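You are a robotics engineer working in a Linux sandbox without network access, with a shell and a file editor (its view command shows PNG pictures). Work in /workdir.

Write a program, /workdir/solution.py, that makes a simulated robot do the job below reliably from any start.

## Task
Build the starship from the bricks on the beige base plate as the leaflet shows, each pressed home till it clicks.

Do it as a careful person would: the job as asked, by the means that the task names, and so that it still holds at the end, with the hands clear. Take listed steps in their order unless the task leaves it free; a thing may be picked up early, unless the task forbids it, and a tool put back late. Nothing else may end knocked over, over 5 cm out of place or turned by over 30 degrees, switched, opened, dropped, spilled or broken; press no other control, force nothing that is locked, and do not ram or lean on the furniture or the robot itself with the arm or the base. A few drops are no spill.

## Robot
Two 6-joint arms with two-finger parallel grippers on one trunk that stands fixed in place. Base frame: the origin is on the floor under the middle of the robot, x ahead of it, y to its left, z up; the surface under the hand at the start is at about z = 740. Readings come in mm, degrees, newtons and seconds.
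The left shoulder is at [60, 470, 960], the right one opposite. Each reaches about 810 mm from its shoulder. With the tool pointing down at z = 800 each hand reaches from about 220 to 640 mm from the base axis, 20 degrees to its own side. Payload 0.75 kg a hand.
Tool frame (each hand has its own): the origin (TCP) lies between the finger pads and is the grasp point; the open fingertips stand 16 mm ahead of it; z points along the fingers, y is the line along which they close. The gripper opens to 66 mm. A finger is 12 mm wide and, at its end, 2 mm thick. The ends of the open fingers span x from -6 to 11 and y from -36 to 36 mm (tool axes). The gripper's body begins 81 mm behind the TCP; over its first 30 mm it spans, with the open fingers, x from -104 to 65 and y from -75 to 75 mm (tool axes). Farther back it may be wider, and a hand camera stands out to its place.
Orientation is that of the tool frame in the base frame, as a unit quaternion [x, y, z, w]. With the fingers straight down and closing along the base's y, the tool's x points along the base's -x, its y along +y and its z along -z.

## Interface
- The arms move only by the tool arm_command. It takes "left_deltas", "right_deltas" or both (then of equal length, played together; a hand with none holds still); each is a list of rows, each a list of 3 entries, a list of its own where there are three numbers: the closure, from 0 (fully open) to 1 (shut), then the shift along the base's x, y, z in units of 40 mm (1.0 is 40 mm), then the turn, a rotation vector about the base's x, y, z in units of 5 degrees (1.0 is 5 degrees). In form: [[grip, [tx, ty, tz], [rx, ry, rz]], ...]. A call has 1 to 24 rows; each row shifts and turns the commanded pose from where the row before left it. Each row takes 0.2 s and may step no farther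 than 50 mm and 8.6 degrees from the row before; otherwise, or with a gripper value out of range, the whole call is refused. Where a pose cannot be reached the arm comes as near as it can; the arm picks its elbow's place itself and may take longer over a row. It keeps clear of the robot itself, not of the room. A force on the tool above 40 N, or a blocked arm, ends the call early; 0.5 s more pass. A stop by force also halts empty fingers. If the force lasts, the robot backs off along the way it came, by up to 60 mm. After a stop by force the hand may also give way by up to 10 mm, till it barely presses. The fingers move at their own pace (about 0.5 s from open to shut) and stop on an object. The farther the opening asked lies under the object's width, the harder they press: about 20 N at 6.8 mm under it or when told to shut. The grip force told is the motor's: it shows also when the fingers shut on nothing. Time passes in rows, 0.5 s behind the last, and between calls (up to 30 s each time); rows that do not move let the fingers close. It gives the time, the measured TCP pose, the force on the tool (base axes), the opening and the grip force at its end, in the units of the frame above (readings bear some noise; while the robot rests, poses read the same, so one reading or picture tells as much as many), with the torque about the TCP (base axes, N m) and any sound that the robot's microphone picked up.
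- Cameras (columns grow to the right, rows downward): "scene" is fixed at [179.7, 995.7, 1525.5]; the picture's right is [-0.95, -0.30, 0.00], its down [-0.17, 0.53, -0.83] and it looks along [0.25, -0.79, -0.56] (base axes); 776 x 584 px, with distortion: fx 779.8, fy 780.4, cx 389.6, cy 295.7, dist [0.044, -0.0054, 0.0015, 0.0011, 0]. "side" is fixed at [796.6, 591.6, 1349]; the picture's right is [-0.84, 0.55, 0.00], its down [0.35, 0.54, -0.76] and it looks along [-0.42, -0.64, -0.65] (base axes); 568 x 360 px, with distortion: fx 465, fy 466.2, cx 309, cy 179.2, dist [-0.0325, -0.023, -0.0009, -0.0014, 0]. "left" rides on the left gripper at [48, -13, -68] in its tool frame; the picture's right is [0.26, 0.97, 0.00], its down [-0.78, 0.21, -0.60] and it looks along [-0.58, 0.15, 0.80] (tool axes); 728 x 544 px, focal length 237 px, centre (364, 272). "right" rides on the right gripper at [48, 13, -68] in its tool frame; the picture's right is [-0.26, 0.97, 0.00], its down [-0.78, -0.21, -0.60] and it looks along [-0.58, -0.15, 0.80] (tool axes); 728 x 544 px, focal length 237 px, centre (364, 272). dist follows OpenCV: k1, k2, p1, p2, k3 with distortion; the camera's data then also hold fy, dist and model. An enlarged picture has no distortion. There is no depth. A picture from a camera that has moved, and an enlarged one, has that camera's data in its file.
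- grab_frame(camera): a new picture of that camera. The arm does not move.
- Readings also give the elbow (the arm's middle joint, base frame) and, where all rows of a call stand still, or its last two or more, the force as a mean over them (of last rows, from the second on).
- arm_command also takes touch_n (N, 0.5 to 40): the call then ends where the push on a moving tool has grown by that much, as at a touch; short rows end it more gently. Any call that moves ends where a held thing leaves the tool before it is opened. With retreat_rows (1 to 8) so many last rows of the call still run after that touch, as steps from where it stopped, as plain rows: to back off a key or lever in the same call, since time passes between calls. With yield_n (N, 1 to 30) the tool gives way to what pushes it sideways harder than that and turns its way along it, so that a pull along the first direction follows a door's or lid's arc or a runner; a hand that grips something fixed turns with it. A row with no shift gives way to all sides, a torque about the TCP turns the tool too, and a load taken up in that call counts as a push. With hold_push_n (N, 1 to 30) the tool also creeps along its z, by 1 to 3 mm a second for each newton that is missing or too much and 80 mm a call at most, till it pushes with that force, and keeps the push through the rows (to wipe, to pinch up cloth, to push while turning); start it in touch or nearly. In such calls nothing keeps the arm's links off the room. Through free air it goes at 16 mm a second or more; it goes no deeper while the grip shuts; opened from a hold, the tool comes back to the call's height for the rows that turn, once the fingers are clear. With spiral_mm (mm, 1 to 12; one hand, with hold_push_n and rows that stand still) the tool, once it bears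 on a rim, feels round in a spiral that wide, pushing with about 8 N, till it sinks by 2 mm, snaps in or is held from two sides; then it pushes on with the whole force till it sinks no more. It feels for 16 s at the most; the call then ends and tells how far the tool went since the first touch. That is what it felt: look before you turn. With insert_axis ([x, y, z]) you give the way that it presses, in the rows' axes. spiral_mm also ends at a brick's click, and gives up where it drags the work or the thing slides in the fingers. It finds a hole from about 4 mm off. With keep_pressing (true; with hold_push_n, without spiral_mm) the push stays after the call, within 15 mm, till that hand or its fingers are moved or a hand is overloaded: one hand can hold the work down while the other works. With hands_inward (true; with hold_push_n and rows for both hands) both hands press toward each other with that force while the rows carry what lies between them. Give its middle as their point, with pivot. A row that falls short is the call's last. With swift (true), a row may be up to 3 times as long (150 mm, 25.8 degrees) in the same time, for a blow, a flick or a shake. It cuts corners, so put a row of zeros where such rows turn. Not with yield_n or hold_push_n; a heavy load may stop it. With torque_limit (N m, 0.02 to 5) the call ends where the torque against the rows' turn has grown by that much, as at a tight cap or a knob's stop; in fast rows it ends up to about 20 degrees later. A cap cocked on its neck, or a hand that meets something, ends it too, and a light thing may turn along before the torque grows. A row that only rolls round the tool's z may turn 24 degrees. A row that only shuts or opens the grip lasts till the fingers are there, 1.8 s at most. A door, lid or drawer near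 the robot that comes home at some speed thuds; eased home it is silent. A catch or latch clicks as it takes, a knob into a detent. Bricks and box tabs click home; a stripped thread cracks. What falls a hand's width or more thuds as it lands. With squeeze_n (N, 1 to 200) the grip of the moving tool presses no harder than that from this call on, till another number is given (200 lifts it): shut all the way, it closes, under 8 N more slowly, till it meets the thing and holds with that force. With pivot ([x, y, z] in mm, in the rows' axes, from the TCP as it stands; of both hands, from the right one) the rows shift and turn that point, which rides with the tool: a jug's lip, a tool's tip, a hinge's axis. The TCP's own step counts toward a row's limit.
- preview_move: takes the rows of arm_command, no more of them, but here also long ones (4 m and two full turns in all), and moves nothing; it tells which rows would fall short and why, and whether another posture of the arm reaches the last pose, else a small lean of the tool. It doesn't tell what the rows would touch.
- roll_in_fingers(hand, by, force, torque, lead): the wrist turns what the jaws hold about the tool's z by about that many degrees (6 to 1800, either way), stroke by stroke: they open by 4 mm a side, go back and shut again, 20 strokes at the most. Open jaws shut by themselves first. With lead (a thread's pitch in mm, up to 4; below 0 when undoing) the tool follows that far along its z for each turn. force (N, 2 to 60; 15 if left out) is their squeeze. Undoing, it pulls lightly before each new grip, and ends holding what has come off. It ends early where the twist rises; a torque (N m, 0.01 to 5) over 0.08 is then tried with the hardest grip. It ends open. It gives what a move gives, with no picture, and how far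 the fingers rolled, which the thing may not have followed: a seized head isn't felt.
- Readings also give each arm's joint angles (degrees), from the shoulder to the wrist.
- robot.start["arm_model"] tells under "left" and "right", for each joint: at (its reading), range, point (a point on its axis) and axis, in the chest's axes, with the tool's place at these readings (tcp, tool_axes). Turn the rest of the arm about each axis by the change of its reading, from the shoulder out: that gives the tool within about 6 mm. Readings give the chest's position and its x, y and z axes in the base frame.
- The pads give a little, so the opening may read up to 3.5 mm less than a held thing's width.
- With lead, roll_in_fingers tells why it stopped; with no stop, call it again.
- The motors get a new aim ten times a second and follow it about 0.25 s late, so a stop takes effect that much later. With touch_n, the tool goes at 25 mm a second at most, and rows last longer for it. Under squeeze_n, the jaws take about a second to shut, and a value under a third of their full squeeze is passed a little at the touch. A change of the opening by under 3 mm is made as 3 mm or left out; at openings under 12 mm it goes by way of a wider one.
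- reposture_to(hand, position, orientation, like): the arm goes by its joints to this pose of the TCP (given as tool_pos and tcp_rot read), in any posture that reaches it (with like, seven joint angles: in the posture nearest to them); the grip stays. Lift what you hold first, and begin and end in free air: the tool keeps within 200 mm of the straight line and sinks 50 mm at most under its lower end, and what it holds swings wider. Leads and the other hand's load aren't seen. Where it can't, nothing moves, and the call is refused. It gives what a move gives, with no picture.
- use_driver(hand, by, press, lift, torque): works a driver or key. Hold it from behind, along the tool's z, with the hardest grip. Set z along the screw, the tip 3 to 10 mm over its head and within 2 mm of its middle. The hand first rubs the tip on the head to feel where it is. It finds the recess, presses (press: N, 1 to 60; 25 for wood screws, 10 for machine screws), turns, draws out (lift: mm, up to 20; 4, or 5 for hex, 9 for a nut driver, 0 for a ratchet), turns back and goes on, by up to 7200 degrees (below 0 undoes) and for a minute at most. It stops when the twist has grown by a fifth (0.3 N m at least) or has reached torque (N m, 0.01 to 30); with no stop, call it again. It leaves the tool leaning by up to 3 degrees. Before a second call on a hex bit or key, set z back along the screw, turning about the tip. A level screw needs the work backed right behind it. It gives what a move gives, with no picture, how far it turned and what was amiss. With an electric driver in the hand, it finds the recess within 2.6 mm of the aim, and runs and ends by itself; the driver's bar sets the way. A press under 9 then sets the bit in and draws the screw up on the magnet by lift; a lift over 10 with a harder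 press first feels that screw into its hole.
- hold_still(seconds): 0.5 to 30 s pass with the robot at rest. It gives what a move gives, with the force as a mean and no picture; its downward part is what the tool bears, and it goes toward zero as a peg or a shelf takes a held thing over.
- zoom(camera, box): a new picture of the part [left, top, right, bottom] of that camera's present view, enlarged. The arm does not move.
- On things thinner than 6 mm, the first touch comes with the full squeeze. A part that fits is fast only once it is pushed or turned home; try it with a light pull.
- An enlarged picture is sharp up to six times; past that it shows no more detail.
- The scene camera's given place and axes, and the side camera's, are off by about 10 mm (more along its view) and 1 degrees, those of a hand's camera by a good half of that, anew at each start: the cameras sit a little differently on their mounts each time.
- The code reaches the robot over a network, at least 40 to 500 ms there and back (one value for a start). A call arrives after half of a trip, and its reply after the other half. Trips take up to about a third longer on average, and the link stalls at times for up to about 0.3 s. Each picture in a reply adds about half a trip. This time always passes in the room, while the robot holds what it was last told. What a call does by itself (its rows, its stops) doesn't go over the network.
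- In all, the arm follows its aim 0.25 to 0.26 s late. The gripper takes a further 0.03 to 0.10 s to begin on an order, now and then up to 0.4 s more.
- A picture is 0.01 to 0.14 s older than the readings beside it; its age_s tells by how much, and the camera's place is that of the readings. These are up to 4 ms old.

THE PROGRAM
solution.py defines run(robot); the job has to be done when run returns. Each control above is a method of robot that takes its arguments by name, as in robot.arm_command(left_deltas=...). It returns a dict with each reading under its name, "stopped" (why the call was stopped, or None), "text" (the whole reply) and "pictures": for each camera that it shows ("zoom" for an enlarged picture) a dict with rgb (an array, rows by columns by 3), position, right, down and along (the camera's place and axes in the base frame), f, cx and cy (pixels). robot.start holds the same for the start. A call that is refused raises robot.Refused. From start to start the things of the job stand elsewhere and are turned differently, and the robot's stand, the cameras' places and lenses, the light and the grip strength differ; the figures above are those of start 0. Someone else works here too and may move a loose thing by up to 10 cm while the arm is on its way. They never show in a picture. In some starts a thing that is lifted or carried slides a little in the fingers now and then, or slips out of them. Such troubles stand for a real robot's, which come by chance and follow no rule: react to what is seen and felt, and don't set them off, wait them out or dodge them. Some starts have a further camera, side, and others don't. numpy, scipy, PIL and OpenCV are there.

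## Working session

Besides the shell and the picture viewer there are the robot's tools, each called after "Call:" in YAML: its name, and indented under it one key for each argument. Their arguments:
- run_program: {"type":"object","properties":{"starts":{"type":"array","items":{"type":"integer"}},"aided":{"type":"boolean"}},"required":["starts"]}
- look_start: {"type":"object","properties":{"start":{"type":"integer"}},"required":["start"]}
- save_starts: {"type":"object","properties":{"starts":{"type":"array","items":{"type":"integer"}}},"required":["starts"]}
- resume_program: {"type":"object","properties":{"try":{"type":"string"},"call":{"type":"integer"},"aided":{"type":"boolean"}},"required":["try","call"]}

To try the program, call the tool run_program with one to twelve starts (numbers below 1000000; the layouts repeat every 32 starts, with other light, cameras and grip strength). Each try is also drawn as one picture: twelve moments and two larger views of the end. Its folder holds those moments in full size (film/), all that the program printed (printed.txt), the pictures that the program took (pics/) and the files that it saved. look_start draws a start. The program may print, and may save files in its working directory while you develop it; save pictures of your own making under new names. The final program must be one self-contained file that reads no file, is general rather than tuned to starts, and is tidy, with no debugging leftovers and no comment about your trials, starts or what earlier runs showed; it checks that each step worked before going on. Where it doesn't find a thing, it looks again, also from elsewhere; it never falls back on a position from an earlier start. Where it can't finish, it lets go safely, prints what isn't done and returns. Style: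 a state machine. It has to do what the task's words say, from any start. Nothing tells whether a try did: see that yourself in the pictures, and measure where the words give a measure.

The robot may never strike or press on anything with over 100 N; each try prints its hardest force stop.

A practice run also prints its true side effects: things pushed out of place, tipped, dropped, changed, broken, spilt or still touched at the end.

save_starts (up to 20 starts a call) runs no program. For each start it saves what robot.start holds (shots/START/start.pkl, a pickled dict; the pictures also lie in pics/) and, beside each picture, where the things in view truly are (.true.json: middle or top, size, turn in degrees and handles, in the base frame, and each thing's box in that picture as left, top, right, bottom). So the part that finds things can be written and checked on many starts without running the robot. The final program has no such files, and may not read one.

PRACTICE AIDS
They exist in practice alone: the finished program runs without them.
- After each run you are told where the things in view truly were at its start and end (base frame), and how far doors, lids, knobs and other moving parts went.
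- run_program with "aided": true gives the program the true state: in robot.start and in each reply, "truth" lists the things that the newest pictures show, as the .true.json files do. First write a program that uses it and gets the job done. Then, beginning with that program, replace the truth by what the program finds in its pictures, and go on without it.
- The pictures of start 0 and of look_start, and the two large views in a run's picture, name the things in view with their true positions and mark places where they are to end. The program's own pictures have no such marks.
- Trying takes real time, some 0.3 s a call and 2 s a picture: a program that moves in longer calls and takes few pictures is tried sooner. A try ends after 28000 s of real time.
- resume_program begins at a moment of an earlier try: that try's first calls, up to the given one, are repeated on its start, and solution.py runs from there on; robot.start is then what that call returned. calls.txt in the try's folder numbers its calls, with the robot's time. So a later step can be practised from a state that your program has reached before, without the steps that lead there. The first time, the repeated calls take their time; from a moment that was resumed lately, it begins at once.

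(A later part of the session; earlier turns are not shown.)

```bash
cd /workdir; ls; ls src dev; cat build.sh; wc -l src/*; cp -r src /tmp/src_042; sed -n 1,60p src/a_base.py
```

```text
__pycache__
build.sh
dev
leaflet.png
pics
runs
shots
solution.py
src
start0
truth.py
dev:
_resume.py
an7.py
an7b.py
an7c.py
an7d.py
an8.py
an9.py
base0.py
bias.py
body1.py
body2.py
body3.py
body4.py
body5.py
clear1.py
col1.py
col2.py
col3.py
col4.py
col5.py
col6.py
col7.py
col8.py
coll.py
common1.py
crop.py
crop2.py
data.py
dry.py
ed.py
env.py
err1.py
err2.py
exp1.py
exp10.py
exp11.py
exp12.py
exp13.py
exp14.py
exp15.py
exp16.py
exp17.py
exp2.py
exp3.py
exp33.py
exp34.py
exp36.py
exp37.py
exp4.py
exp40.py
exp43.py
exp5.py
exp6.py
exp7.py
exp8.py
exp9.py
fing1.py
flip1.py
flip2.py
flip3.py
g1.py
geo1.py
guard.py
hard1.py
hard2.py
hold1.py
hold2.py
id2.py
ident.py
ident1.py
ident2.py
ident3.py
ident4.py
k1.py
kin0.py
lab.py
lands.py
last.py
lean1.py
mkresume.py
mont.py
p1.py
p2.py
plate1.py
pre.py
quick.py
s1.py
s2.py
s3.py
s4.py
s5.py
see.py
short.py
slope1.py
smoke.py
smoke2.py
snap.py
summ.py
t1.py
timing.py
tr1.py
trace.py
truth.py
v1.py
v2.py
v3.py
v4.py

src:
a_base.py
b_shapes.py
c_picture.py
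d_arm.py
e_finding.py
f_chart.py
g_plan.py
h_build.py
#!/bin/bash
# usage: build.sh [dev files appended after src]
cd /workdir; cat src/*.py "$@" > solution.py; python3 -m py_compile solution.py && wc -l solution.py
    91 src/a_base.py
   156 src/b_shapes.py
   259 src/c_picture.py
   391 src/d_arm.py
   238 src/e_finding.py
   389 src/f_chart.py
   386 src/g_plan.py
   676 src/h_build.py
  2586 total
import functools
import itertools
from collections import Counter
from dataclasses import dataclass, field

import cv2
import numpy as np
from scipy.optimize import least_squares
from scipy.spatial import ConvexHull
from scipy.spatial.transform import Rotation

# ---------------------------------------------------------------------------
# Poses (4 x 4 matrices, mm) and angles (degrees)
# ---------------------------------------------------------------------------

X, Y, Z = np.eye(3)


def unit(v):
    v = np.asarray(v, float)
    return v / np.maximum(np.linalg.norm(v, axis=-1, keepdims=True), 1e-9)


def dot(a, b):
    return (a * b).sum(-1)


def turn(vector):
    """Rotation matrix of a rotation vector in degrees."""
    return cv2.Rodrigues(np.radians(np.asarray(vector, float)))[0]


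def turn_of(rotation):
    """Rotation vector, in degrees, of a rotation matrix."""
    return Rotation.from_matrix(rotation).as_rotvec(degrees=True)


def pose(rotation=None, place=(0, 0, 0)):
    result = np.eye(4)
    if rotation is not None:
        result[:3, :3] = rotation
    result[:3, 3] = place
    return result


def inverse(p):
    return pose(p[:3, :3].T, -p[:3, :3].T @ p[:3, 3])


def apply(p, points):
    return np.asarray(points, float) @ p[:3, :3].T + p[:3, 3]


def nudged(p, step):
    """The pose shifted by step[:3] and turned about its own origin by step[3:], in the outer axes."""
    return pose(turn(step[3:]) @ p[:3, :3], p[:3, 3] + step[:3])


def shifted(p, shift):
    return pose(p[:3, :3], p[:3, 3] + shift)
```

```bash
cd /workdir; cat src/h_build.py
```

```text
# ---------------------------------------------------------------------------
# The state machine
# ---------------------------------------------------------------------------

TIME_LIMIT = 6000.0
CELLS = [np.array([x, y, BOARD_Z]) for y, xs in ((-450, (320, 480, 640)), (-150, (640, 480, 320)),
                                                 (150, (320, 480, 640)), (450, (640, 480, 320))) for x in xs]
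FARTHEST = 790.0            # from a shoulder, that a brick can be taken
GENTLE, FIRM = 6, 200       # limits to the squeeze, N
BOTTOM = -Z * HEIGHT / 2
ENGAGED = 1.0               # how high a brick stands on its studs once they have entered it
DIPPED = 1.4                # how low its pivot is once the corner has dipped between them


def around(point, half_x, half_y):
    return point + box_corners((-half_x, -half_y, 0), (half_x, half_y, 0))


def backed_off(tool, distance):
    """The tool raised square to the line along which its fingers close."""
    return shifted(tool, distance * unit(Z - tool[:3, 1] * tool[2, 1]))


def believable(seen, known, eye):
    """A pose as seen, with no more change in depth than its change across the view bears out."""
    step, sight = (seen - known)[:3, 3], unit(known[:3, 3] - eye)
    most = 1.7 * np.linalg.norm(np.cross(step, sight))
    return shifted(seen, (np.clip(step @ sight, -most, most) - step @ sight) * sight)


class Seat:
    """How a brick stands to its place on the plate, in the frame of that place."""

    def __init__(self, place, brick, eye):
        self.pose = inverse(place) @ brick
        self.height = self.offset(BOTTOM)[2]
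        angles = turn_of(self.pose[:3, :3])
        self.yaw, self.tilt = angles[2], np.linalg.norm(angles[:2])
        self.sight = apply(self.pose, BOTTOM) - apply(inverse(place), eye)

    def offset(self, point):
        return apply(self.pose, point) - point

    def misfit(self, height):
        """Its sideways offset if it stands that high; a picture tells depth less well than the rest."""
        return np.linalg.norm((self.offset(BOTTOM) - self.sight * (self.height - height) / self.sight[2])[:2])


class Builder:
    """Each state is a method that returns the next state:

    calibrate_cameras > calibrate_arms > survey > identify > lay_out > choose > inspect > grasp > weigh > decide, then
    set_down > choose, or approach > land > hook > level > press > release > verify (> tamp > verify) > accept > choose.
    A brick that doesn't go on leads to lift_off > decide; one that isn't where it should be to lost, or search, > survey.
    The last part leads to go_over > finish; the last try for any part, to finish.
    """

    def __init__(self, robot):
        self.sounds, self.tries = Counter(), Counter()      # both since the last part was done
        self.arms = [Arm(robot, side, self.sounds) for side in ("left", "right")]
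        self.arm, self.scene = self.arms[0], Scene()
        self.planner = Planner(self.scene, self.arms)
        self.cells, self.suspects, self.spots = CELLS, [], []       # where to look: roughly, at any rate, if need be
        self.home = self.last_place = self.plan = self.correction = None
        self.held = self.cell = self.corner = self.seat = self.touched_at = None
        self.on_studs = False       # the held brick may have taken hold of studs
        self.unsure = False         # a brick has popped loose, and a later click may be its own

    def run(self):
        state = self.calibrate_cameras
        while state is not None:
            try:
                state = state()
            except Dropped:
                state = self.dropped
            except (self.arm.robot.Refused, ValueError, cv2.error):
                state = self.recover if self.again("recover", 6) else None
            if state is not None and not self.arm.loaded and self.arm.reply["time"] > TIME_LIMIT:
                state = self.finish
        for part in LEAFLET:
            if part not in self.scene.built:
                print(f"Not done: {part}.")

    def again(self, name, limit):
        """Counts a try; tells whether it is within the limit."""
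        self.tries[name] += 1
        return self.tries[name] <= limit

    @property
    def clicked(self):
        return self.sounds["click"] > self.sounds["pop"]

    # ---- Moving and looking ----

    def travel(self, target):
        load = [apply(self.held, self.plan.brick.shape.extremes)] if self.arm.loaded else []
        return any(self.arm.travel(target, self.scene.ceiling, load, clearance) for clearance in (20.0, 60.0))

    def park(self):
        target = pose(tool_rotation(0), (300, 400 * self.arm.sign, 980))
        if self.arm.tool[2, 3] < 900:
            self.travel(target)
        self.arm.swing(target)

    def use(self, arm):
        if arm is not self.arm:
            self.park()
            self.arm = arm

    def nearest_arm(self, point):
        return min(self.arms, key=lambda arm: np.linalg.norm(point - arm.chain.shoulder) - 15 * (arm is self.arm))

    def viewer(self, spot):
        """The arm that looks at a spot. On the plate, where the ship may hide it, the arms take turns."""
        on_plate = np.linalg.norm((spot - self.scene.plate[:3, 3])[:2]) < 80
        return self.arms[(self.arms.index(self.nearest_arm(spot)) + on_plate * self.tries["search"]) % 2]

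    def face(self, point, distance, tilt=12, swing=0.0):
        """Takes the hand camera to where it sees a point from this distance, clear of the fingers."""
        arm, tools, costs = self.arm, [], []
        for angle, share in itertools.product(range(tilt, 56, 3), (1.0, 0.5, 0.0)):
            rotation = tool_rotation(arm.chain.bearing(point) + share * swing, angle)
            tools.append(pose(rotation, point - rotation @ (distance * turn(-Y * 12) @ Z + arm.mount[:3, 3])))
            costs.append(0.1 * angle - 12 * share + max(arm.chain.bends(tools[-1])[1] - MAX_STRETCH, 0))
        if not arm.loaded:
            arm.set_opening(FULL_OPENING)
        self.travel(tools[(arm.chain.strain(np.array(tools)).clip(max=HOPELESS) + costs).argmin()])

    def look(self, points):
        """A picture around the points, without the brick in the hand."""
        picture = self.arm.look(points)
        if self.arm.loaded:
            picture = picture.without([apply(self.arm.tool @ self.held, self.plan.brick.shape.extremes)], 0.5)
        return picture

    def find_plate(self):
        """Looks for the plate near its last place, then farther off. Returns the picture that shows it, or None."""
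        scene = self.scene
        for distance, reach, swing in ((210, 25, 0), (330, 110, 0), (330, 110, -35), (330, 110, 35)):
            self.face(scene.plate[:3, 3], distance, swing=swing)
            picture = self.look(around(scene.plate[:3, 3], 70 + reach, 70 + reach))
            fit = search_plate(picture, scene.parts(), levelled(scene.plate), reach)
            if fit.share > 0.5 and fit.outline > 0.5:
                if np.linalg.norm(difference(fit.pose, scene.plate)[:2]) > 30:
                    self.home = levelled(fit.pose)
                scene.plate = fit.pose
                return picture
        return None

    def track(self, picture, guess):
        """Follows the plate in a picture from close by."""
        parts = self.scene.parts()
        fit = count_studs(picture, parts, track_plate(picture, parts, guess), guess)
        if fit.share < 0.55 or fit.outline < 0.55:
            fit = max(fit, search_plate(picture, parts, guess, 20), key=lambda f: f.score)
        if fit.share > 0.42:
            self.scene.plate = fit.pose
        return fit.share > 0.42

    def measure_hold(self, guesses=(), blockers=()):
        """Finds from a close-up how the brick sits in the fingers; without guesses, whether it has slid in them."""
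        arm, brick = self.arm, self.plan.brick
        picture = arm.look(apply(arm.tool @ self.held, 1.5 * brick.shape.corners)).unmasked()
        blockers, starts = [*arm.fingers(0.8), *blockers], guesses or [self.held]
        before = rate_pose(picture, [(brick.shape, np.eye(4))], arm.tool @ self.held, blockers)
        steps = [np.zeros(6)] + [sign * step for step in np.diag([2.5, 0, 2.5, 0, 8, 0])[[0, 2, 4]] for sign in (1, -1)]
        fit = Fit(before.pose)
        for step, start in itertools.product(steps, starts):
            fit = max(fit, fit_brick(picture, brick, arm.tool @ nudged(start, step), blockers), key=lambda f: f.score)
            if not guesses and fit.share > brick.share - 0.08:
                break
        if fit.share > 0.4 and (guesses or fit.share > before.share + 0.04):
            seen = fit.pose if guesses else believable(fit.pose, before.pose, picture.eye)
            self.held, brick.share = inverse(arm.tool) @ seen, fit.share
        return fit.share > 0.4

    def watch(self, wide=False):
        """Measures the held brick against its place on the plate."""
        arm, scene, guess = self.arm, self.scene, self.scene.plate
        if self.touched_at is not None:
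            guess = shifted(guess, (apply(arm.tool @ self.held, BOTTOM) - self.touched_at) * (0.5, 0.5, 0))
        near = pose(turn(Z * heading_of(-arm.tool[:3, 0])), apply(guess @ self.cell, BOTTOM))
        region = apply(guess, PLATE_CORNERS) if wide else apply(near, box_corners((-55, -48, 0), (25, 48, 0)))
        picture = self.look(region)
        seen = self.track(picture, guess) & self.measure_hold(blockers=scene.blockers())
        self.seat = Seat(scene.plate @ self.cell, arm.tool @ self.held, picture.eye)
        self.touched_at = apply(arm.tool @ self.held, BOTTOM) if self.seat.height < 8 else None
        return seen

    def over_cell(self, height, outward, lean=1.0):
        """The tool's pose with the brick leaning on its low corner, which is so far above and outside its place."""
        leaned = leaning(self.plan.brick.shape, self.corner, lean)
        return self.scene.plate @ self.cell @ shifted(leaned, np.r_[outward * self.corner, height]) @ inverse(self.held)

    def pry(self):
        """Rolls the held brick off the studs, toward the plate's middle; bearing down keeps the plate flat."""
        arm, foot = self.arm, apply(self.arm.tool @ self.held, BOTTOM)
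        across = unit(arm.tool[:3, 1] * (1, 1, 0))
        across *= np.copysign(1, (self.scene.plate[:3, 3] - foot) @ across)
        edge = apply(inverse(arm.tool), foot + across * (arm.opening + 1) / 2)
        arm.push(8, edge, pause=0)
        arm.turn_about(edge, np.outer((4, 8, 13, 18, 18, 18), np.cross(Z, across)))
        arm.push(0, edge)

    def lifts_plate(self):
        """Raises the held brick off the studs. Tells whether the plate came along, and if so sets it down again."""
        arm, scene = self.arm, self.scene
        start, plate = arm.tool, scene.plate
        foot = apply(inverse(plate) @ start @ self.held, BOTTOM)
        arm.glide(shifted(start, Z * 14), stride=4, learn=False)
        found = self.track(self.look(apply(plate, PLATE_CORNERS)), plate)
        self.on_studs = not found or (apply(scene.plate, foot) - apply(plate, foot))[2] > 5
        if self.on_studs:
            scene.plate = plate
            arm.glide(shifted(start, -Z), stride=4, learn=False)
        return self.on_studs

    def seen_in_place(self, picture):
        scene, brick = self.scene, self.plan.brick
        brick.pose = scene.plate @ self.cell
        fit = fit_brick(picture, brick, brick.pose, scene.blockers())
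        self.seat = Seat(brick.pose, fit.pose, picture.eye)
        return fit.share > 0.4 and self.seat.misfit(0.5) < 1.5 and abs(self.seat.yaw) < 6 and self.seat.tilt < 8

    def hover(self, touch):
        """Takes the open hand to above a place on the ship. Tells whether the plate is seen from there."""
        self.use(touch.arm)
        self.arm.set_opening(LOOK_OPENING)
        arrived = self.travel(shifted(self.scene.plate @ touch.tool, Z * 34))
        return self.track(self.arm.look(apply(self.scene.plate, PLATE_CORNERS)), self.scene.plate) and arrived

    def bear_on(self, touch, forces, rocking=False):
        """Presses with the fingertips, with one force after the other till there is a click."""
        arm, point, target, clicks = self.arm, touch.point, self.scene.plate @ touch.tool, self.sounds["click"]
        arm.move_fingers(TAMP_OPENING)
        arm.glide_through([shifted(target, Z * 20), shifted(target, Z * 7)], stride=8)
        arm.settle(shifted(target, Z * 5), point, np.array([1.2, 1.2, 2.5, 3, 3, 5]), rounds=4)
        arm.glide(shifted(target, -Z * 2.5), stride=3, learn=False)
        for force in forces:
            if not arm.push(force, point) or self.sounds["click"] > clicks:
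                break
            if rocking and not arm.wiggle(point, 5 * np.cross(target[:3, 1], Z)) or self.sounds["click"] > clicks:
                break
        arm.push(0, point, pause=0)
        arm.glide(shifted(target, Z * 20), stride=12, learn=False, pause=0)
        arm.set_opening(LOOK_OPENING)

    def let_go(self, opening):
        arm = self.arm
        if arm.loaded:
            self.plan.brick.pose = arm.tool @ self.held
        arm.loaded = self.on_studs = False
        arm.move_fingers(min(opening, FULL_OPENING), squeeze_n=FIRM)
        arm.glide(backed_off(arm.tool, 40), stride=10, learn=False)

    def note_brick(self, picture, spot, reach, known=None, leaning=()):
        """Puts the brick that a picture shows near a spot on record, in place of the known one. Returns it or None."""
        scene = self.scene
        brick = scene.identify(picture, spot, reach, known, leaning if known is None else [known.shape])
        if known in scene.bricks:
            scene.bricks.remove(known)
        if brick is None:
            self.last_place = spot
            return None
        if known or self.plan and np.linalg.norm(difference(brick.pose, self.plan.brick.pose)[:3]) < 8:
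            brick.moves, brick.failed = self.plan.brick.moves, self.plan.brick.failed
        seen, brick.pose = brick.pose, scene.rested(brick, picture.eye)
        self.correction = seen[:3, 3] - brick.pose[:3, 3]
        scene.bricks.append(brick)
        return brick

    def note_released(self):
        """Looks where the brick lies that the hand has just let go."""
        brick = self.plan.brick
        brick.moves += 1
        place = brick.pose[:3, 3]
        found = self.note_brick(self.arm.look(around(place, 50, 50)), place, 20, brick)
        return self.choose if found else self.lost

    def glance(self, spots):
        """Notes the bricks that are in plain view at these spots, looking at several from one place."""
        scene = self.scene
        while spots := [spot for spot in spots if not scene.explains(spot)]:
            first = min(spots, key=lambda spot: np.linalg.norm(spot - self.arm.tool[:3, 3])
                        + 1000 * (self.nearest_arm(spot) is not self.arm))
            group = [spot for spot in spots if np.linalg.norm(spot - first) < 150]
            spots = [spot for spot in spots if np.linalg.norm(spot - first) >= 150]
< truncated lines 290-395 >
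...sh
        scene = self.scene
        doubtful = [brick for brick in scene.bricks if self.tries["search"] % 2 == 0 or scene.surplus(brick) > 0]
        scene.bricks = [brick for brick in scene.bricks if brick not in doubtful]
        self.cells = CELLS
        self.suspects = self.strays() + sorted((brick.pose[:3, 3] for brick in doubtful), key=lambda place: place[1])
        return self.survey

    # ---- States: taking a brick ----

    def choose(self):
        """Picks the easiest part of the step that is due, unless another brick has to be moved first."""
        scene = self.scene
        left = [part for part in LEAFLET if part not in scene.built]
        if not left:
            return self.go_over
        if not self.again("choose", 25):
            return self.finish
        options = [(brick, part) for part in left for brick in scene.bricks
                   if part.step == left[0].step and same_kind(brick, part)]
        strays = [brick for brick in scene.bricks if scene.on_plate(brick)]
        if strays:
            options = [option for option in options if strays == [option[0]]] or [(brick, None) for brick in strays]
        plans = [plan for plan in itertools.starmap(self.planner.picking, options) if plan.cost < np.inf]
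        if not plans or scene.surplus(plans[0].brick) > 0 and self.tries["search"] < 1:
            return self.search
        self.plan = min(plans, key=lambda plan: plan.cost + 0.3 * (plan.arm is not self.arm) + 30 * max(0.75 - plan.brick.share, 0))
        if self.plan.cramped and self.again("clear", 3):
            plans = [self.planner.picking(brick, None) for brick in self.planner.in_the_way(self.plan.brick, self.plan.part)]
            self.plan = min([plan for plan in plans if plan.cost < np.inf and not plan.cramped],
                            key=lambda plan: plan.cost, default=self.plan)
        self.tries["inspect"] = 0
        return self.inspect

    def inspect(self):
        """Makes sure of the brick from just above it, and plans the grip anew."""
        plan, place = self.plan, self.plan.brick.pose[:3, 3]
        self.use(plan.arm)
        self.arm.set_opening(min(max(plan.opening, LOOK_OPENING), FULL_OPENING))
        arrived = self.travel(backed_off(plan.brick.pose @ plan.askew, 32))
        brick = self.note_brick(self.arm.look(around(place, 42, 42)), place, 16, plan.brick)
        if brick is None or not arrived:
            plan.brick.failed.append(plan.brick.pose @ plan.askew)
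        if brick is None:
            return self.lost
        if not same_kind(brick, plan.brick) or self.scene.on_plate(brick) != self.scene.on_plate(plan.brick):
            return self.choose
        self.plan = self.planner.picking(brick, plan.part, self.arm, 1 + 12 * self.tries["inspect"])
        if self.plan.cost == np.inf or self.plan.cramped > plan.cramped and self.again("cramped", 2):
            return self.choose
        change = difference(brick.pose @ self.plan.askew, plan.brick.pose @ plan.askew)
        if self.plan.arm is self.arm and np.linalg.norm(change[3:]) < 20:
            return self.grasp
        return self.inspect if self.again("inspect", 3) else self.choose

    def grasp(self):
        """Closes gently, and firmly only on the brick's faces: one that is caught by its edges would shoot away."""
        plan, arm, brick = self.plan, self.arm, self.plan.brick
        seen = shifted(brick.pose, self.correction)
        arm.glide(backed_off(seen @ plan.askew, 28), pause=0)
        arm.move_fingers(min(plan.opening, FULL_OPENING))
        for height in (13.0, 1.0):
            if not arm.glide(backed_off(seen @ plan.askew, height), stride=5):
                return self.missed
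            fit = fit_brick(arm.look(apply(seen, 1.6 * brick.shape.corners)).unmasked(), brick, seen, arm.fingers())
            if fit.share < 0.4:
                return self.missed
            seen = pose(seen[:3, :3], fit.pose[:3, 3])
        arm.settle(seen @ plan.askew, TIPS, np.array([2.0, 2.0, 0.9, 3, 3, 5]), rounds=5)
        arm.move_fingers(0.0, squeeze_n=GENTLE)
        if abs(arm.opening - np.ptp(brick.shape.extremes @ plan.held[:3, 1])) < 2:
            arm.move_fingers(0.0, squeeze_n=FIRM)
        if arm.opening < (7 if self.scene.on_plate(brick) else EMPTY_OPENING):
            return self.missed
        self.held, self.correction = inverse(plan.held), inverse(arm.tool) @ seen
        self.scene.bricks.remove(brick)
        arm.loaded, self.on_studs = True, self.scene.on_plate(brick) and brick.pose[2, 2] > 0.99
        return self.weigh

    def missed(self):
        plan = self.plan
        plan.brick.failed.append(plan.brick.pose @ plan.askew)
        self.let_go(plan.opening)
        return self.note_released()

    def weigh(self):
        """Lifts the brick and sees how it sits in the fingers. One that is caught askew is put down in the open;
        on the plate, where the fingers may have caught the ship, they let go on the spot."""
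        arm, taken_at = self.arm, self.arm.tool
        if self.on_studs:
            self.pry()
            if self.lifts_plate():
                return self.missed
        arm.glide_through([shifted(arm.tool, Z * 6), shifted(taken_at, Z * 28)], stride=7)
        self.tries["approach"] = self.tries["tamp"] = 0
        if self.measure_hold([self.held, self.correction]):
            return self.decide
        if not self.scene.on_plate(self.plan.brick):
            return self.set_down
        arm.glide(taken_at, stride=7)
        return self.missed

    def decide(self):
        """Whether the brick can be pressed on as it sits in the fingers, or had better be put down first."""
        plan, arm = self.plan, self.arm
        if plan.part is None or arm.reading("grip_force") < 2 * GENTLE:
            return self.set_down
        cost, self.cell = (column[0] for column in self.planner.placing(arm, inverse(self.held)[None], plan.part))
        if cost > SET_DOWN and cost >= self.planner.setting_down(arm, plan.brick, self.held, plan.part)[0]:
            return self.set_down
        return self.approach

    def set_down(self):
        """Puts the brick on a free spot, turned so that it is easier to take from there."""
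        arm, brick = self.arm, self.plan.brick
        target = self.planner.setting_down(arm, brick, self.held, self.plan.part)[1]
        if not self.travel(shifted(target, Z * 14)) and self.again("set down", 3):
            brick.failed.append(target)
            return self.set_down
        arm.glide(shifted(target, -Z), stride=4, learn=False)
        self.let_go(arm.opening + 12)
        brick.pose = self.scene.fallen(brick)
        return self.note_released()

    def dropped(self):
        """The brick has left the fingers: it is looked for below them."""
        self.last_place = apply(self.arm.tool, self.held[:3, 3])
        self.let_go(RELEASE_OPENING)
        return self.lost

    # ---- States: pressing it on ----

    def approach(self):
        """Brings the brick over its place and finds the plate beneath it."""
        held, corners = self.held, self.planner.low_corners(self.arm, self.held, self.plan.part, self.cell)
        self.corner, self.touched_at = corners[self.tries["approach"] // 2 % len(corners)], None
        if not self.again("approach", 6):
            return self.regrip
        self.travel(self.over_cell(26, 2.0))
        if not self.watch(wide=True):
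            return self.regrip if self.find_plate() is None else self.decide
        slid = np.linalg.norm(difference(self.held, held) / (1, 1, 1, 3, 3, 3))
        return self.land if slid < 1.5 else self.decide

    def regrip(self):
        """The brick doesn't go on with this grip, so another will be preferred."""
        self.planner.failed.append(self.scene.plate @ self.cell @ inverse(self.held))
        return self.set_down

    def land(self):
        """Comes down leaning, so that the low corner dips between the studs a little outside its place."""
        arm, self.on_studs, self.tries["hook"] = self.arm, True, 0
        clear = 1.1 + 1.6 * np.abs(self.scene.away_from_neighbour(self.plan.part) @ self.cell[:3, :2])
        arm.glide(self.over_cell(8, clear), stride=4)
        arm.glide_through([self.over_cell(4, clear), self.over_cell(-1.2, np.minimum(clear, 1.4))], stride=2.7, learn=False)
        return self.hook if self.watch() else self.lift_off

    def hook(self):
        """Draws the low corner in against its stud; if it hasn't dipped, it is first moved over the gap."""
        pivot = pivot_of(self.plan.brick.shape, self.corner)
        offset = self.seat.offset(pivot)
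        outward, dipped = offset[:2] * self.corner, offset[2] < DIPPED
        if dipped and np.abs(outward + 0.05).max() < 0.45 + 0.13 * self.tries["hook"]:
            return self.level
        if offset[2] > 4.5 or np.abs(outward).max() > 4.5 or not self.again("hook", 5):
            return self.lift_off
        goal = np.minimum(outward, 0) - 0.9 if dipped and outward.min() > -0.6 else 0.9
        self.arm.slide(apply(self.held, pivot), (self.scene.plate @ self.cell)[:3, :2] @ ((goal - outward) * self.corner))
        return self.hook if self.watch() else self.lift_off

    def level(self):
        """Rights the brick about its low corner under a light load, and twists it if the studs don't enter."""
        arm, shape = self.arm, self.plan.brick.shape
        arm.glide_through([self.over_cell(-3.0, -0.5, lean) for lean in np.linspace(1, 0, 7)], learn=False)
        for twists_left in (2, 1, 0):
            if not self.watch():
                return self.lift_off
            if self.seat.misfit(ENGAGED) < 0.45 and abs(self.seat.yaw) < 1.3 and self.seat.height < 1.5:
                return self.press
            if self.clicked and self.seat.misfit(0.5) < 1.5:
                return self.release
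            if self.seat.misfit(STUD_HEIGHT) > 1.1 or self.seat.height > 3:
                break
            if twists_left:
                arm.wiggle(apply(self.held, BOTTOM), Z * (6 - 0.7 * shape.length), -Z * self.seat.yaw)
        return self.press if self.seat.misfit(ENGAGED) < 1.0 and self.seat.height < 3 else self.lift_off

    def press(self):
        """Bears down on the brick till it clicks, is well on its studs, or slides in the fingers."""
        arm, held, point = self.arm, self.held, apply(self.held, BOTTOM)
        for force in (15, 21):
            if self.clicked or not arm.push(force, point) or self.clicked or not self.watch():
                break
            if self.seat.height > 1.3 and (force > 15 or self.seat.misfit(STUD_HEIGHT) > 0.6):
                arm.push(2, point)
                return self.lift_off
            if np.linalg.norm(difference(self.held, held)[:3]) > 1.0 or self.seat.height < 0.8 < self.plan.brick.shape.length - 2:
                break
        arm.push(2, point)
        return self.release

    def lift_off(self):
        """Takes the brick up for another try, unless it turns out that the studs have entered it."""
        return self.release if self.lifts_plate() else self.decide

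    def release(self):
        """Lets go; if the plate has wandered, it is first slid back by the brick, in a grip too light to pry."""
        arm, scene = self.arm, self.scene
        drift = difference(self.home, scene.plate) * (1, 1, 0, 0, 0, 1)
        if max(np.linalg.norm(drift[:2]) / 12, abs(drift[5]) / 7) > (1 if self.cell[2, 3] < HEIGHT else 2):
            on_hand = inverse(arm.tool) @ scene.plate
            arm.move_fingers(0.0, squeeze_n=GENTLE)
            arm.glide(nudged(scene.plate, drift + (0, 0, 1.5, 0, 0, 0)) @ inverse(on_hand), stride=3, learn=False)
            scene.plate = arm.tool @ on_hand
        self.let_go(RELEASE_OPENING + 2 * (self.plan.brick.shape.form == "round"))
        return self.verify

    def verify(self):
        """A part is done when it has clicked and is seen in its place."""
        scene, brick = self.scene, self.plan.brick
        picture = self.arm.look(apply(scene.plate, PLATE_CORNERS))
        if not (self.track(picture.without([apply(brick.pose, brick.shape.extremes)], 1.0), scene.plate)
                and self.seen_in_place(picture)):
            picture = self.find_plate()
            if picture is None:
                return self.finish
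            if not self.seen_in_place(picture):
                return self.note_released()
        return self.accept if self.clicked and (self.tries["tamp"] or not self.unsure) else self.tamp

    def tamp(self):
        """Presses on the brick with the fingertips, rocking them; after a pop, also on the parts around it."""
        arm, scene = self.arm, self.scene
        ways = self.planner.tampings(arm, self.plan.part, self.cell, scene.built if self.sounds["pop"] else [])
        if not self.again("tamp", len(ways)):
            return self.accept if self.sounds["click"] or self.seat.misfit(0) < 0.45 else self.note_released()
        touch, forces = ways[self.tries["tamp"] - 1]
        step = arm.miss(scene.plate @ touch.tool, touch.point)
        if np.linalg.norm(step[:3]) > 60 or np.linalg.norm(step[3:]) > 25:
            self.hover(touch)
        self.bear_on(touch, forces, rocking=True)
        self.travel(backed_off(scene.plate @ self.cell @ inverse(self.held), 40))
        return self.verify

    def accept(self):
        self.scene.built.append(self.plan.part)
        if not self.clicked:
            self.unsure = True
            print(f"Seen in its place and pressed hard, but a click is missing: {self.plan.part}.")
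        for record in (self.sounds, self.tries, self.planner.failed):
            record.clear()
        return self.choose

    def go_over(self):
        """A part that has come loose looks like the others, so each that lies bare is pressed once more."""
        if not self.again("go over", 3):
            return self.finish
        pops = self.sounds["pop"]
        for part in self.scene.built:
            touch = self.planner.last_touch(part, self.arm)
            if touch is not None and (self.hover(touch) or self.find_plate() is not None and self.hover(touch)):
                self.bear_on(touch, (24,))
        return self.go_over if self.sounds["pop"] > pops else self.finish

    def recover(self):
        """A move was refused or a picture made no sense: what is held is put down, and the table is looked over."""
        self.arm.aim_guessed = True
        if self.arm.loaded:
            return self.missed if self.on_studs else self.set_down
        if self.tries["recover"] > 3:
            return self.finish
        return self.calibrate_arms if self.home is None else self.search

    def finish(self):
        """Takes the hands away."""
        if self.sounds["pop"] > self.sounds["click"]:
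            print("Not done: a part was heard to come loose, and not to click home again.")
        self.park()


def run(robot):
    Builder(robot).run()
```

```bash
cd /workdir; cat src/d_arm.py
```

```text
# ---------------------------------------------------------------------------
# The arms
# ---------------------------------------------------------------------------

FULL_OPENING, EMPTY_OPENING = 66.0, 1.5
TIP = 16.0                  # the fingers end this far ahead of the TCP
TIP_X = (-2.17, 7.82)       # and span this part of the tool's x
TIP_CORNERS = np.array([[x, 0, TIP] for x in TIP_X])
TIPS = TIP_CORNERS.mean(0)
MAX_STRETCH = 590.0         # from shoulder to wrist
STIFFNESS = np.array([1.6, 4.6, 4.0, 0.6, 1.5, 0.5])        # of each joint, N m a degree
JITTER = np.array([0.09, 0.17, 0.22, 0.13, 0.22, 0.2])      # degrees by which a joint that moves misses
DRIFT = np.array([0.03, 0.02, 0.1, 0.07, 0.15, 0.1])        # and by which one that should stand moves


def finger_corners(opening, side, length=38.0):
    """The wedge at the end of one finger, in the tool frame: four corners at the tip, then four farther back."""
    return np.array([(x, side * (opening / 2 + y), TIP - back)
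                     for back in (0.0, length)
                     for x in (TIP_X[0] - 0.358 * back, TIP_X[1] + 0.195 * back)
                     for y in (0.099 * back, 1.61 + 0.45 * back)])


def finger_outline(opening, side):
    """A finger with those of its edges that the hand camera sees."""
    corners = finger_corners(opening, side)
    finger = Solid(corners)
    finger.rows = []
    for a, b, part in ((0, 2, 1.0), (2, 3, 1.0), (0, 4, 1.0), (3, 7, 1.0), (2, 6, 0.6)):
        finger.add_line(corners[a], corners[a] + part * (corners[b] - corners[a]), X, X)
    finger.gather()
    return finger


def hand_points():
    """Points on the underside of the shut hand, in the tool frame, and which way each moves as it opens."""
    rows = []
    for side, back in itertools.product((-1, 1), (0, 2, 4, 6.5, 9, 12, 16, 21, 27, 34, 42, 52, 65, 80)):
        corners = finger_corners(0.0, side, back)[4:]
        rows += [(*point, side) for point in np.linspace(corners[:2], corners[2:], 5).reshape(-1, 3)]
    body = itertools.product(np.linspace(-104, 65, 7), np.linspace(-75, 75, 7), [-81])
    camera = itertools.product([66], np.linspace(-38, 38, 7), [-55])
    spur = itertools.product([-135], np.linspace(-30, 30, 5), [-100, -140])
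    rows += [(*point, 0) for point in (*body, *camera, *spur)]
    return np.array(rows)[:, :3], np.array(rows)[:, 3]


HAND, HAND_OPENS = hand_points()
HAND_MARGINS = np.where(HAND[:, 2] > -30, 0.9, 8.0)           # the room that each point needs below it
BULGES = np.array([(x, side * y, z) for side in (-1, 1)       # the robot keeps these points of the hand
                   for x, y, z in ((16, 5, 13), (2, 43, -45), (24, 41, -78), (-135, 30, -100))])
TRUNK_EDGE = np.array([208.0, 832.0])                         # ahead of or above this edge (x, z) of its body


def excess(value, free, limit, spare=0.0):
    """A cost that is 0 up to 'free', grows to 1 at the limit, soars over a spare share beyond it, and then is endless."""
    share = np.maximum((value - free) / (limit - free), 0)
    return np.where(share > 1 + spare, np.inf, share ** 2 + 20 * np.maximum(share - 1, 0))


class Dropped(Exception):
    """The fingers have lost what they held."""


class Chain:
    """The kinematics of one arm."""
    MOVING = [0, 1, 3, 4, 5, 6]

    def __init__(self, start, side):
        model, chest = start["arm_model"][side], pose(np.transpose(start["chest axes"]), start["chest position"])
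        self.rest, self.range = (np.array(model[key])[self.MOVING] for key in ("at", "range"))
        self.points = apply(chest, model["point"])[self.MOVING]
        self.axes = unit(np.array(model["axis"])[self.MOVING] @ chest[:3, :3].T)
        self.home = chest @ pose(Rotation.from_matrix(np.transpose(model["tool_axes"])).as_matrix(), model["tcp"])
        self.shoulder = self.points[1]
        self.wrist = apply(inverse(self.home), self.points[4])
        self.upper, self.fore = np.linalg.norm(self.points[[2, 4]] - self.points[[1, 2]], axis=1)
        self.home_bends = self.bends(self.home)[0]
        self.senses = np.sign([self.bends(self.tool(self.rest + step))[0] - self.home_bends for step in np.eye(6)]).diagonal()

    def forward(self, joints):
        """The tool's pose, and its step (mm, degrees) for a degree of each joint."""
        moved, axes, points = np.eye(4), [], []
        for axis, point, angle in zip(self.axes, self.points, joints - self.rest):
            axes.append(moved[:3, :3] @ axis)
            points.append(apply(moved, point))
            rotation = turn(axis * angle)
            moved = moved @ pose(rotation, point - rotation @ point)
        tool = moved @ self.home
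        return tool, np.c_[np.radians(np.cross(axes, tool[:3, 3] - points)), axes].T

    def tool(self, joints):
        return self.forward(joints)[0]

    def solve(self, target, seed=None):
        """Joint angles for a pose of the tool."""
        joints = self.joints_of(self.bends(target)[0]) if seed is None else np.array(seed, float)
        for _ in range(30):
            tool, rates = self.forward(joints)
            error = difference(target, tool)
            if np.abs(error).max() < 1e-3:
                break
            step = np.linalg.solve(rates.T @ rates + 1e-4 * np.eye(6), rates.T @ error)
            joints += step * min(1.0, 15 / np.abs(step).max())
        return joints

    def joints_of(self, bends):
        return self.rest + self.senses * (bends - self.home_bends)

    def bends(self, tools):
        """For poses of the tool: the six angles of the arm's posture, and the distance from shoulder to wrist."""
        reach = tools[..., :3, :3] @ self.wrist + tools[..., :3, 3] - self.shoulder
        stretch, out, left = np.linalg.norm(reach, axis=-1), unit(reach), unit(np.cross(Z, reach))
        at_shoulder, at_wrist = (np.arccos(((a * a + stretch ** 2 - b * b) / (2 * a * stretch)).clip(-1, 0.99))
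                                 for a, b in ((self.upper, self.fore), (self.fore, self.upper)))
        forearm = np.cos(at_wrist)[..., None] * out - np.sin(at_wrist)[..., None] * np.cross(out, left)
        hinge = unit(np.cross(forearm, tools[..., :3, 2]))
        angles = (np.arctan2(out[..., 1], out[..., 0]), np.arcsin(out[..., 2]) + at_shoulder, at_shoulder + at_wrist,
                  np.arctan2(dot(hinge, np.cross(forearm, left)), dot(hinge, left)),
                  np.arccos(dot(forearm, tools[..., :3, 2]).clip(-1, 1)),
                  np.arctan2(dot(hinge, tools[..., :3, 0]), dot(hinge, tools[..., :3, 1])))
        return np.degrees(np.stack(angles, -1)), stretch

    def strain(self, tools):
        """For poses of the tool: how awkward each is for the arm; endless where it is out of reach."""
        angles, stretch = self.bends(tools)
        twist, bend, roll = np.abs(np.moveaxis(angles[..., 3:], -1, 0))
        beyond = (np.abs(self.joints_of(angles) - self.range.mean(1)) - np.ptp(self.range, axis=1) / 2).max(-1)
        gap = (tools[..., [0, 2], :3] @ BULGES.T + (tools[..., [0, 2], 3] - TRUNK_EDGE)[..., None]).max(-2).min(-1)
        return (2.5 * excess(stretch, 550, MAX_STRETCH, 0.2) + 4 * excess(-stretch, -330, -190)
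                + 4 * excess(beyond, -20, -6, 0.3) + 4 * excess(twist, 25, 105) + 4 * excess(-bend, -35, -15, 0.3)
                + 3 * excess(roll, 30, 150) + 5 * excess(-gap, -40, -16))

    def bearing(self, point):
        return heading_of(point[:2] - self.shoulder[:2])


class Slack:
    """How far each joint trails its aim: a sag, and a band of friction to either side of it."""
    PRIOR = np.array([[0, -1.1, -0.6, 0, 0, 0], [0.1, 0.85, 0.35, 0.15, 0.2, 0.15]]).T

    def __init__(self):
        self.state = self.PRIOR.copy()
        self.spread = np.array([np.diag([s * s, 0.1 * s * s]) for s in self.state[:, 1]])

    def lead(self, directions):
        return self.state[:, 0] + self.state[:, 1] * directions

    def learn(self, directions, trail, travel):
        """Takes in how far the joints trail after they were asked to go in these directions."""
        self.spread[:, 0, 0] += self.PRIOR[:, 1] ** 2 * min(0.002 + 0.003 * travel, 0.2)
        for k in np.flatnonzero(directions):
            row = np.array([1.0, directions[k]])
            gain = self.spread[k] @ row / (row @ self.spread[k] @ row + JITTER[k] ** 2)
            self.state[k] += gain * np.clip(trail[k] - row @ self.state[k], -0.7, 0.7)
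            self.spread[k] -= np.outer(gain, row @ self.spread[k])
        self.state[:, 1] = self.state[:, 1].clip(0.3 * self.PRIOR[:, 1], 2 * self.PRIOR[:, 1])


def camera_pose(data):
    axes = np.transpose([data["right"], data["down"], data["along"]])
    return pose(Rotation.from_matrix(axes).as_matrix(), data["position"])


class Arm:
    """One arm with its hand and camera. Poses are true ones: the readings, corrected by the calibration."""

    def __init__(self, robot, side, sounds):
        self.robot, self.side, self.sounds = robot, side, sounds
        self.sign = 1 if side == "left" else -1
        self.chain, self.slack = Chain(robot.start, side), Slack()
        self.offsets, self.grip, self.loaded = np.zeros(6), 0.0, False
        self.note(robot.start)
        self.aim, self.aim_guessed = self.joints.copy(), False
        lens = robot.start["pictures"][side]
        self.told_mount = inverse(self.chain.tool(self.joints)) @ camera_pose(lens)
        self.mount = self.told_mount.copy()
        self.lens = Picture(lens["rgb"], lens["f"], (lens["cx"], lens["cy"]), None)

    def note(self, reply):
        """Takes over the readings of a reply."""
        self.reply = reply
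        joints = np.array(self.reading("joint angles"))[Chain.MOVING]
        tool, rates = self.chain.forward(joints)
        told = pose(Rotation.from_quat(self.reading("tcp_rot")).as_matrix(), self.reading("tool_pos"))
        self.joints = joints + np.linalg.solve(rates.T @ rates + np.eye(6), rates.T @ difference(told, tool))
        self.opening = self.reading("grip_width")
        self.sounds.update({sound: str(reply.get("heard")).count(sound) for sound in ("click", "pop")})

    def reading(self, name):
        return self.reply[f"{self.side}_{name}"]

    @property
    def tool(self):
        return self.chain.tool(self.joints + self.offsets)

    def joints_for(self, target, seed=None):
        return self.chain.solve(target, None if seed is None else seed + self.offsets) - self.offsets

    def set_opening(self, opening):
        self.grip = float(np.clip(1 - opening / FULL_OPENING, 0, 1))

    def send(self, steps, **options):
        """Plays steps (mm, degrees) as rows. Tells whether all of them ran."""
        rows = [[self.grip, (step[:3] / 40).tolist(), (step[3:] / 5).tolist()] for step in np.array(steps, float)]
        for first in range(0, len(rows), 24):
            self.note(self.robot.arm_command(**{f"{self.side}_deltas": rows[first:first + 24]}, **options))
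            cut_short = self.reply["stopped"] or "out of reach" in self.reply["text"]
            if cut_short:
                self.aim, self.aim_guessed = self.joints + self.slack.lead(0), True
            if self.loaded and self.opening < EMPTY_OPENING:
                self.loaded = False
                raise Dropped
            if cut_short:
                return False
        return True

    def play(self, aims, pause=0, **options):
        """Leads the joints' aims through these angles, one row each."""
        tools = [self.chain.tool(aim) for aim in (self.aim, *aims)]
        steps = []
        for a, b in zip(tools, tools[1:]):
            step = difference(b, a)
            count = int(max(np.linalg.norm(step[:3]) / 48, np.linalg.norm(step[3:]) / 8.4)) + 1
            steps += [step / count] * count
        self.aim = aims[-1]
        self.aim_guessed |= self.chain.bends(np.array(tools[1:]))[1].max() > MAX_STRETCH - 3
        return self.send(steps + [np.zeros(6)] * pause, **options)

    def follow(self, path, learn=True, pause=2, **options):
        """Takes the joints along a path, with each aim leading by its joint's slack."""
        start = self.joints
        directions = np.sign(np.diff([start, *path], axis=0).round(2))
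        done = self.play(path + self.slack.lead(directions), pause, **options)
        if done and learn and not self.aim_guessed:
            trail = self.aim - self.joints
            self.aim_guessed = np.abs(trail - self.slack.lead(directions[-1])).max() > 1.9
            self.slack.learn(directions[-1], trail, np.abs(self.joints - start)[1:5].sum())
        return done

    def glide(self, target, **options):
        return self.glide_through([target], **options)

    def glide_through(self, targets, stride=20.0, **options):
        """Goes straight from one target to the next."""
        path = [self.joints]
        for start, target in zip([self.tool, *targets], targets):
            step = difference(target, start)
            count = int(max(np.linalg.norm(step[:3]) / stride, np.linalg.norm(step[3:]) / 6)) + 1
            for k in range(1, count + 1):
                path.append(self.joints_for(nudged(start, step * k / count), path[-1]))
        return self.follow(np.array(path[1:]), **options)

    def travel(self, target, ceiling, load=(), clearance=20.0):
        """Goes to the target up and over what lies between; ceiling gives the height of that at some places."""
        if self.aim_guessed:
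            self.glide(shifted(self.tool, Z * max(ceiling(self.tool[None, :3, 3])[0] + 50 - self.tool[2, 3], 5)), learn=False)
            self.swing(shifted(self.tool, Z * 5))
        start, last = self.tool, self.joints_for(target)
        step = difference(target, start)
        count = int(max(np.linalg.norm(step[:3]) / (28 if self.loaded else 40), np.abs(last - self.joints).max() / 7)) + 2
        points, path = np.vstack([HAND, *load]), []
        heights = np.linspace(*(apply(end, TIPS)[2] for end in (start, target)), count + 1)
        for joints, height in zip(np.linspace(self.joints, last, count + 1), heights):
            tool = self.chain.tool(joints + self.offsets)
            at = apply(tool, points)
            lift = max(height - apply(tool, TIPS)[2], (ceiling(at) + clearance - at[:, 2]).max())
            path.append(self.joints_for(shifted(tool, Z * lift), joints))
        return self.follow(np.array([path[0], *path, path[-1], last]))

    def rates_at(self, point):
        """The step of a point of the tool (given in the tool frame) for a degree of each joint."""
        tool, rates = self.chain.forward(self.joints + self.offsets)
        rates[:3] += np.radians(np.cross(rates[3:].T, tool[:3, :3] @ point)).T
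        return rates

    def miss(self, target, point):
        """The step that is left for that point to the target."""
        return difference(target @ pose(None, point), self.tool @ pose(None, point))

    def trim(self, target, point, tolerances, **options):
        """One small correction, by those joints whose move gains more than their jitter costs."""
        rates, error = self.rates_at(point) / np.c_[tolerances], self.miss(target, point) / tolerances
        best = np.inf, None
        for chosen in itertools.product((False, True), repeat=6):
            used = rates * chosen
            change = np.linalg.solve(used.T @ used + 0.05 * np.eye(6), used.T @ error)
            cost = np.square(error - used @ change).sum() + np.square(rates * np.where(chosen, JITTER, DRIFT)).sum()
            if any(chosen) and cost < best[0]:
                best = cost, change
        return self.follow(np.array([self.joints + best[1]]), pause=1, **options)

    def settle(self, target, point, tolerances, rounds=8, **options):
        """Corrects the pose till the point is within the tolerances (mm and degrees, base axes)."""
        for _ in range(rounds):
            if np.linalg.norm(self.miss(target, point) / tolerances) < 1:
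                return True
            if not self.trim(target, point, tolerances, **options):
                break
        return np.linalg.norm(self.miss(target, point) / tolerances) < 1

    def loading(self, force, point):
        """By how much the aims have to lead for a point of the tool to bear down with that force (N)."""
        return -force * np.degrees(self.rates_at(point)[2]) / 1000 / STIFFNESS

    def push(self, force, point, rows=1, pause=2):
        """Bears down with the point on what it touches."""
        aim = self.joints + self.slack.lead(0) + self.loading(force, point)
        return self.play(np.linspace(self.aim, aim, rows + 1)[1:], pause)

    def slide(self, point, shift):
        """Moves a point that rests on something a few mm sideways. The shoulder's turn and the wrist do that in
        short steps, while friction holds the weight of the arm; after each step the point is set down again."""
        change, down = np.zeros(6), np.sign(self.loading(1, point)) * (0, 1, 0, 0, 0, 0)
        change[[0, 4]] = np.linalg.solve(self.rates_at(point)[:2, [0, 4]], shift[:2])
        count, aims = int(np.linalg.norm(shift) / 1.8) + 1, []
        for share in np.arange(1, count + 1) / count:
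            aim = self.joints + share * change + self.slack.lead(np.sign(change))
            aims += [aim - 0.25 * down] * 3 + [aim + down * self.slack.state[:, 1] + self.loading(1.5, point)] * 2
        return self.play(np.array(aims), 1)

    def turn_about(self, point, turns):
        """Turns about the point through these rotation vectors, bearing down as before."""
        start, aims = self.chain.tool(self.aim) @ pose(None, point), [self.aim]
        for vector in turns:
            aims.append(self.chain.solve(nudged(start, np.r_[0, 0, 0, vector]) @ pose(None, -point), aims[-1]))
        return self.play(np.array(aims[1:]))

    def wiggle(self, point, swing, rest=0):
        """Turns to and fro about the point by a rotation vector, and ends turned by another."""
        return self.turn_about(point, np.outer((0.6, 1, 0, -1, -0.6, 0.2, 0, 0), swing) + rest)

    def swing(self, target):
        """Goes to the target by the joints, through free air."""
        joints = self.joints_for(target)
        aim = joints + self.slack.lead(np.sign(joints - self.joints))
        self.slack.learn(np.zeros(6), None, np.abs(joints - self.joints)[1:5].sum())
        tool = self.chain.tool(aim)
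        try:
            self.note(self.robot.reposture_to(
                hand=self.side, position=tool[:3, 3].tolist(),
                orientation=Rotation.from_matrix(tool[:3, :3]).as_quat().tolist(), like=np.insert(aim, 2, 0.0).tolist()))
            self.aim, self.aim_guessed = aim, False
        except self.robot.Refused:
            self.glide(target)

    def move_fingers(self, opening, **options):
        self.set_opening(opening)
        return self.send([np.zeros(6)] * 2, **options)

    def look(self, points):
        """An enlarged picture of the part of the hand camera's view that holds the points."""
        self.lens.camera = self.tool @ self.mount
        size = self.lens.size
        pixels = self.lens.project(points).clip(0, size)
        part = np.clip((np.ptp(pixels, axis=0) / size).max(), 1 / 6, 1)
        corner = np.clip((pixels.min(0) + pixels.max(0) - part * size) / 2, 0, size * (1 - part))
        return self.zoom([*corner, *(corner + part * size)])

    def zoom(self, box):
        reply = self.robot.zoom(camera=self.side, box=[int(b) for b in box])
        data = reply["pictures"]["zoom"]
        self.note({**self.reply, "heard": None, **reply})
        picture = Picture(brightened(data["rgb"]), data["f"], (data["cx"] - 0.5, data["cy"] - 0.5), self.tool @ self.mount)
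        return picture.without([apply(self.tool, finger_corners(self.opening, side, 65.0)) for side in (-1, 1)], 0.5)

    def fingers(self, margin=0.5):
        """The fingers, as things that block the view."""
        return [(Solid(finger_corners(self.opening, side, 45.0), spacing=99), self.tool, margin) for side in (-1, 1)]

    def calibrate_camera(self):
        """Finds the camera's true place on the hand from a picture of the fingers. Tells whether it did."""
        self.move_fingers(48.0)
        picture = self.look(apply(self.tool, box_corners((-15, -42, -8), (25, 42, 30))))
        picture = Picture(picture.rgb, picture.focal, picture.centre, self.told_mount)
        parts = [(finger_outline(self.opening, side), np.eye(4)) for side in (-1, 1)]
        points, tangents, weights, _, _ = visible_edges(picture, parts, np.eye(4))
        near_tip = points[:, 2] > 0
        maps, guesses = EdgeMaps(picture, 5, 150), []
        middle, sight = np.array([3.0, 0, 10]), unit([3.0, 0, 10] - picture.eye)
        for depth in np.arange(-21, 22, 3.0):
            score, shift = maps.best_shift(points[near_tip] + depth * sight, tangents[near_tip], weights[near_tip])
            sideways = picture.camera[:3, :2] @ shift / picture.scale_at(middle + depth * sight)
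            guesses.append((score, pose(None, depth * sight + sideways)))
        guesses.sort(key=lambda guess: -guess[0])
        fit = max((fit_pose(picture, parts, guess, [8] * 3 + [0.6] * 3, [2.5, 2, 1.5, 1, 0.7, 0.5, 0.4],
                            prior=np.eye(4)) for _, guess in guesses[:4]), key=lambda fit: fit.score)
        if fit.share > 0.7:
            self.mount = inverse(fit.pose) @ self.told_mount
        return fit.share > 0.7
```

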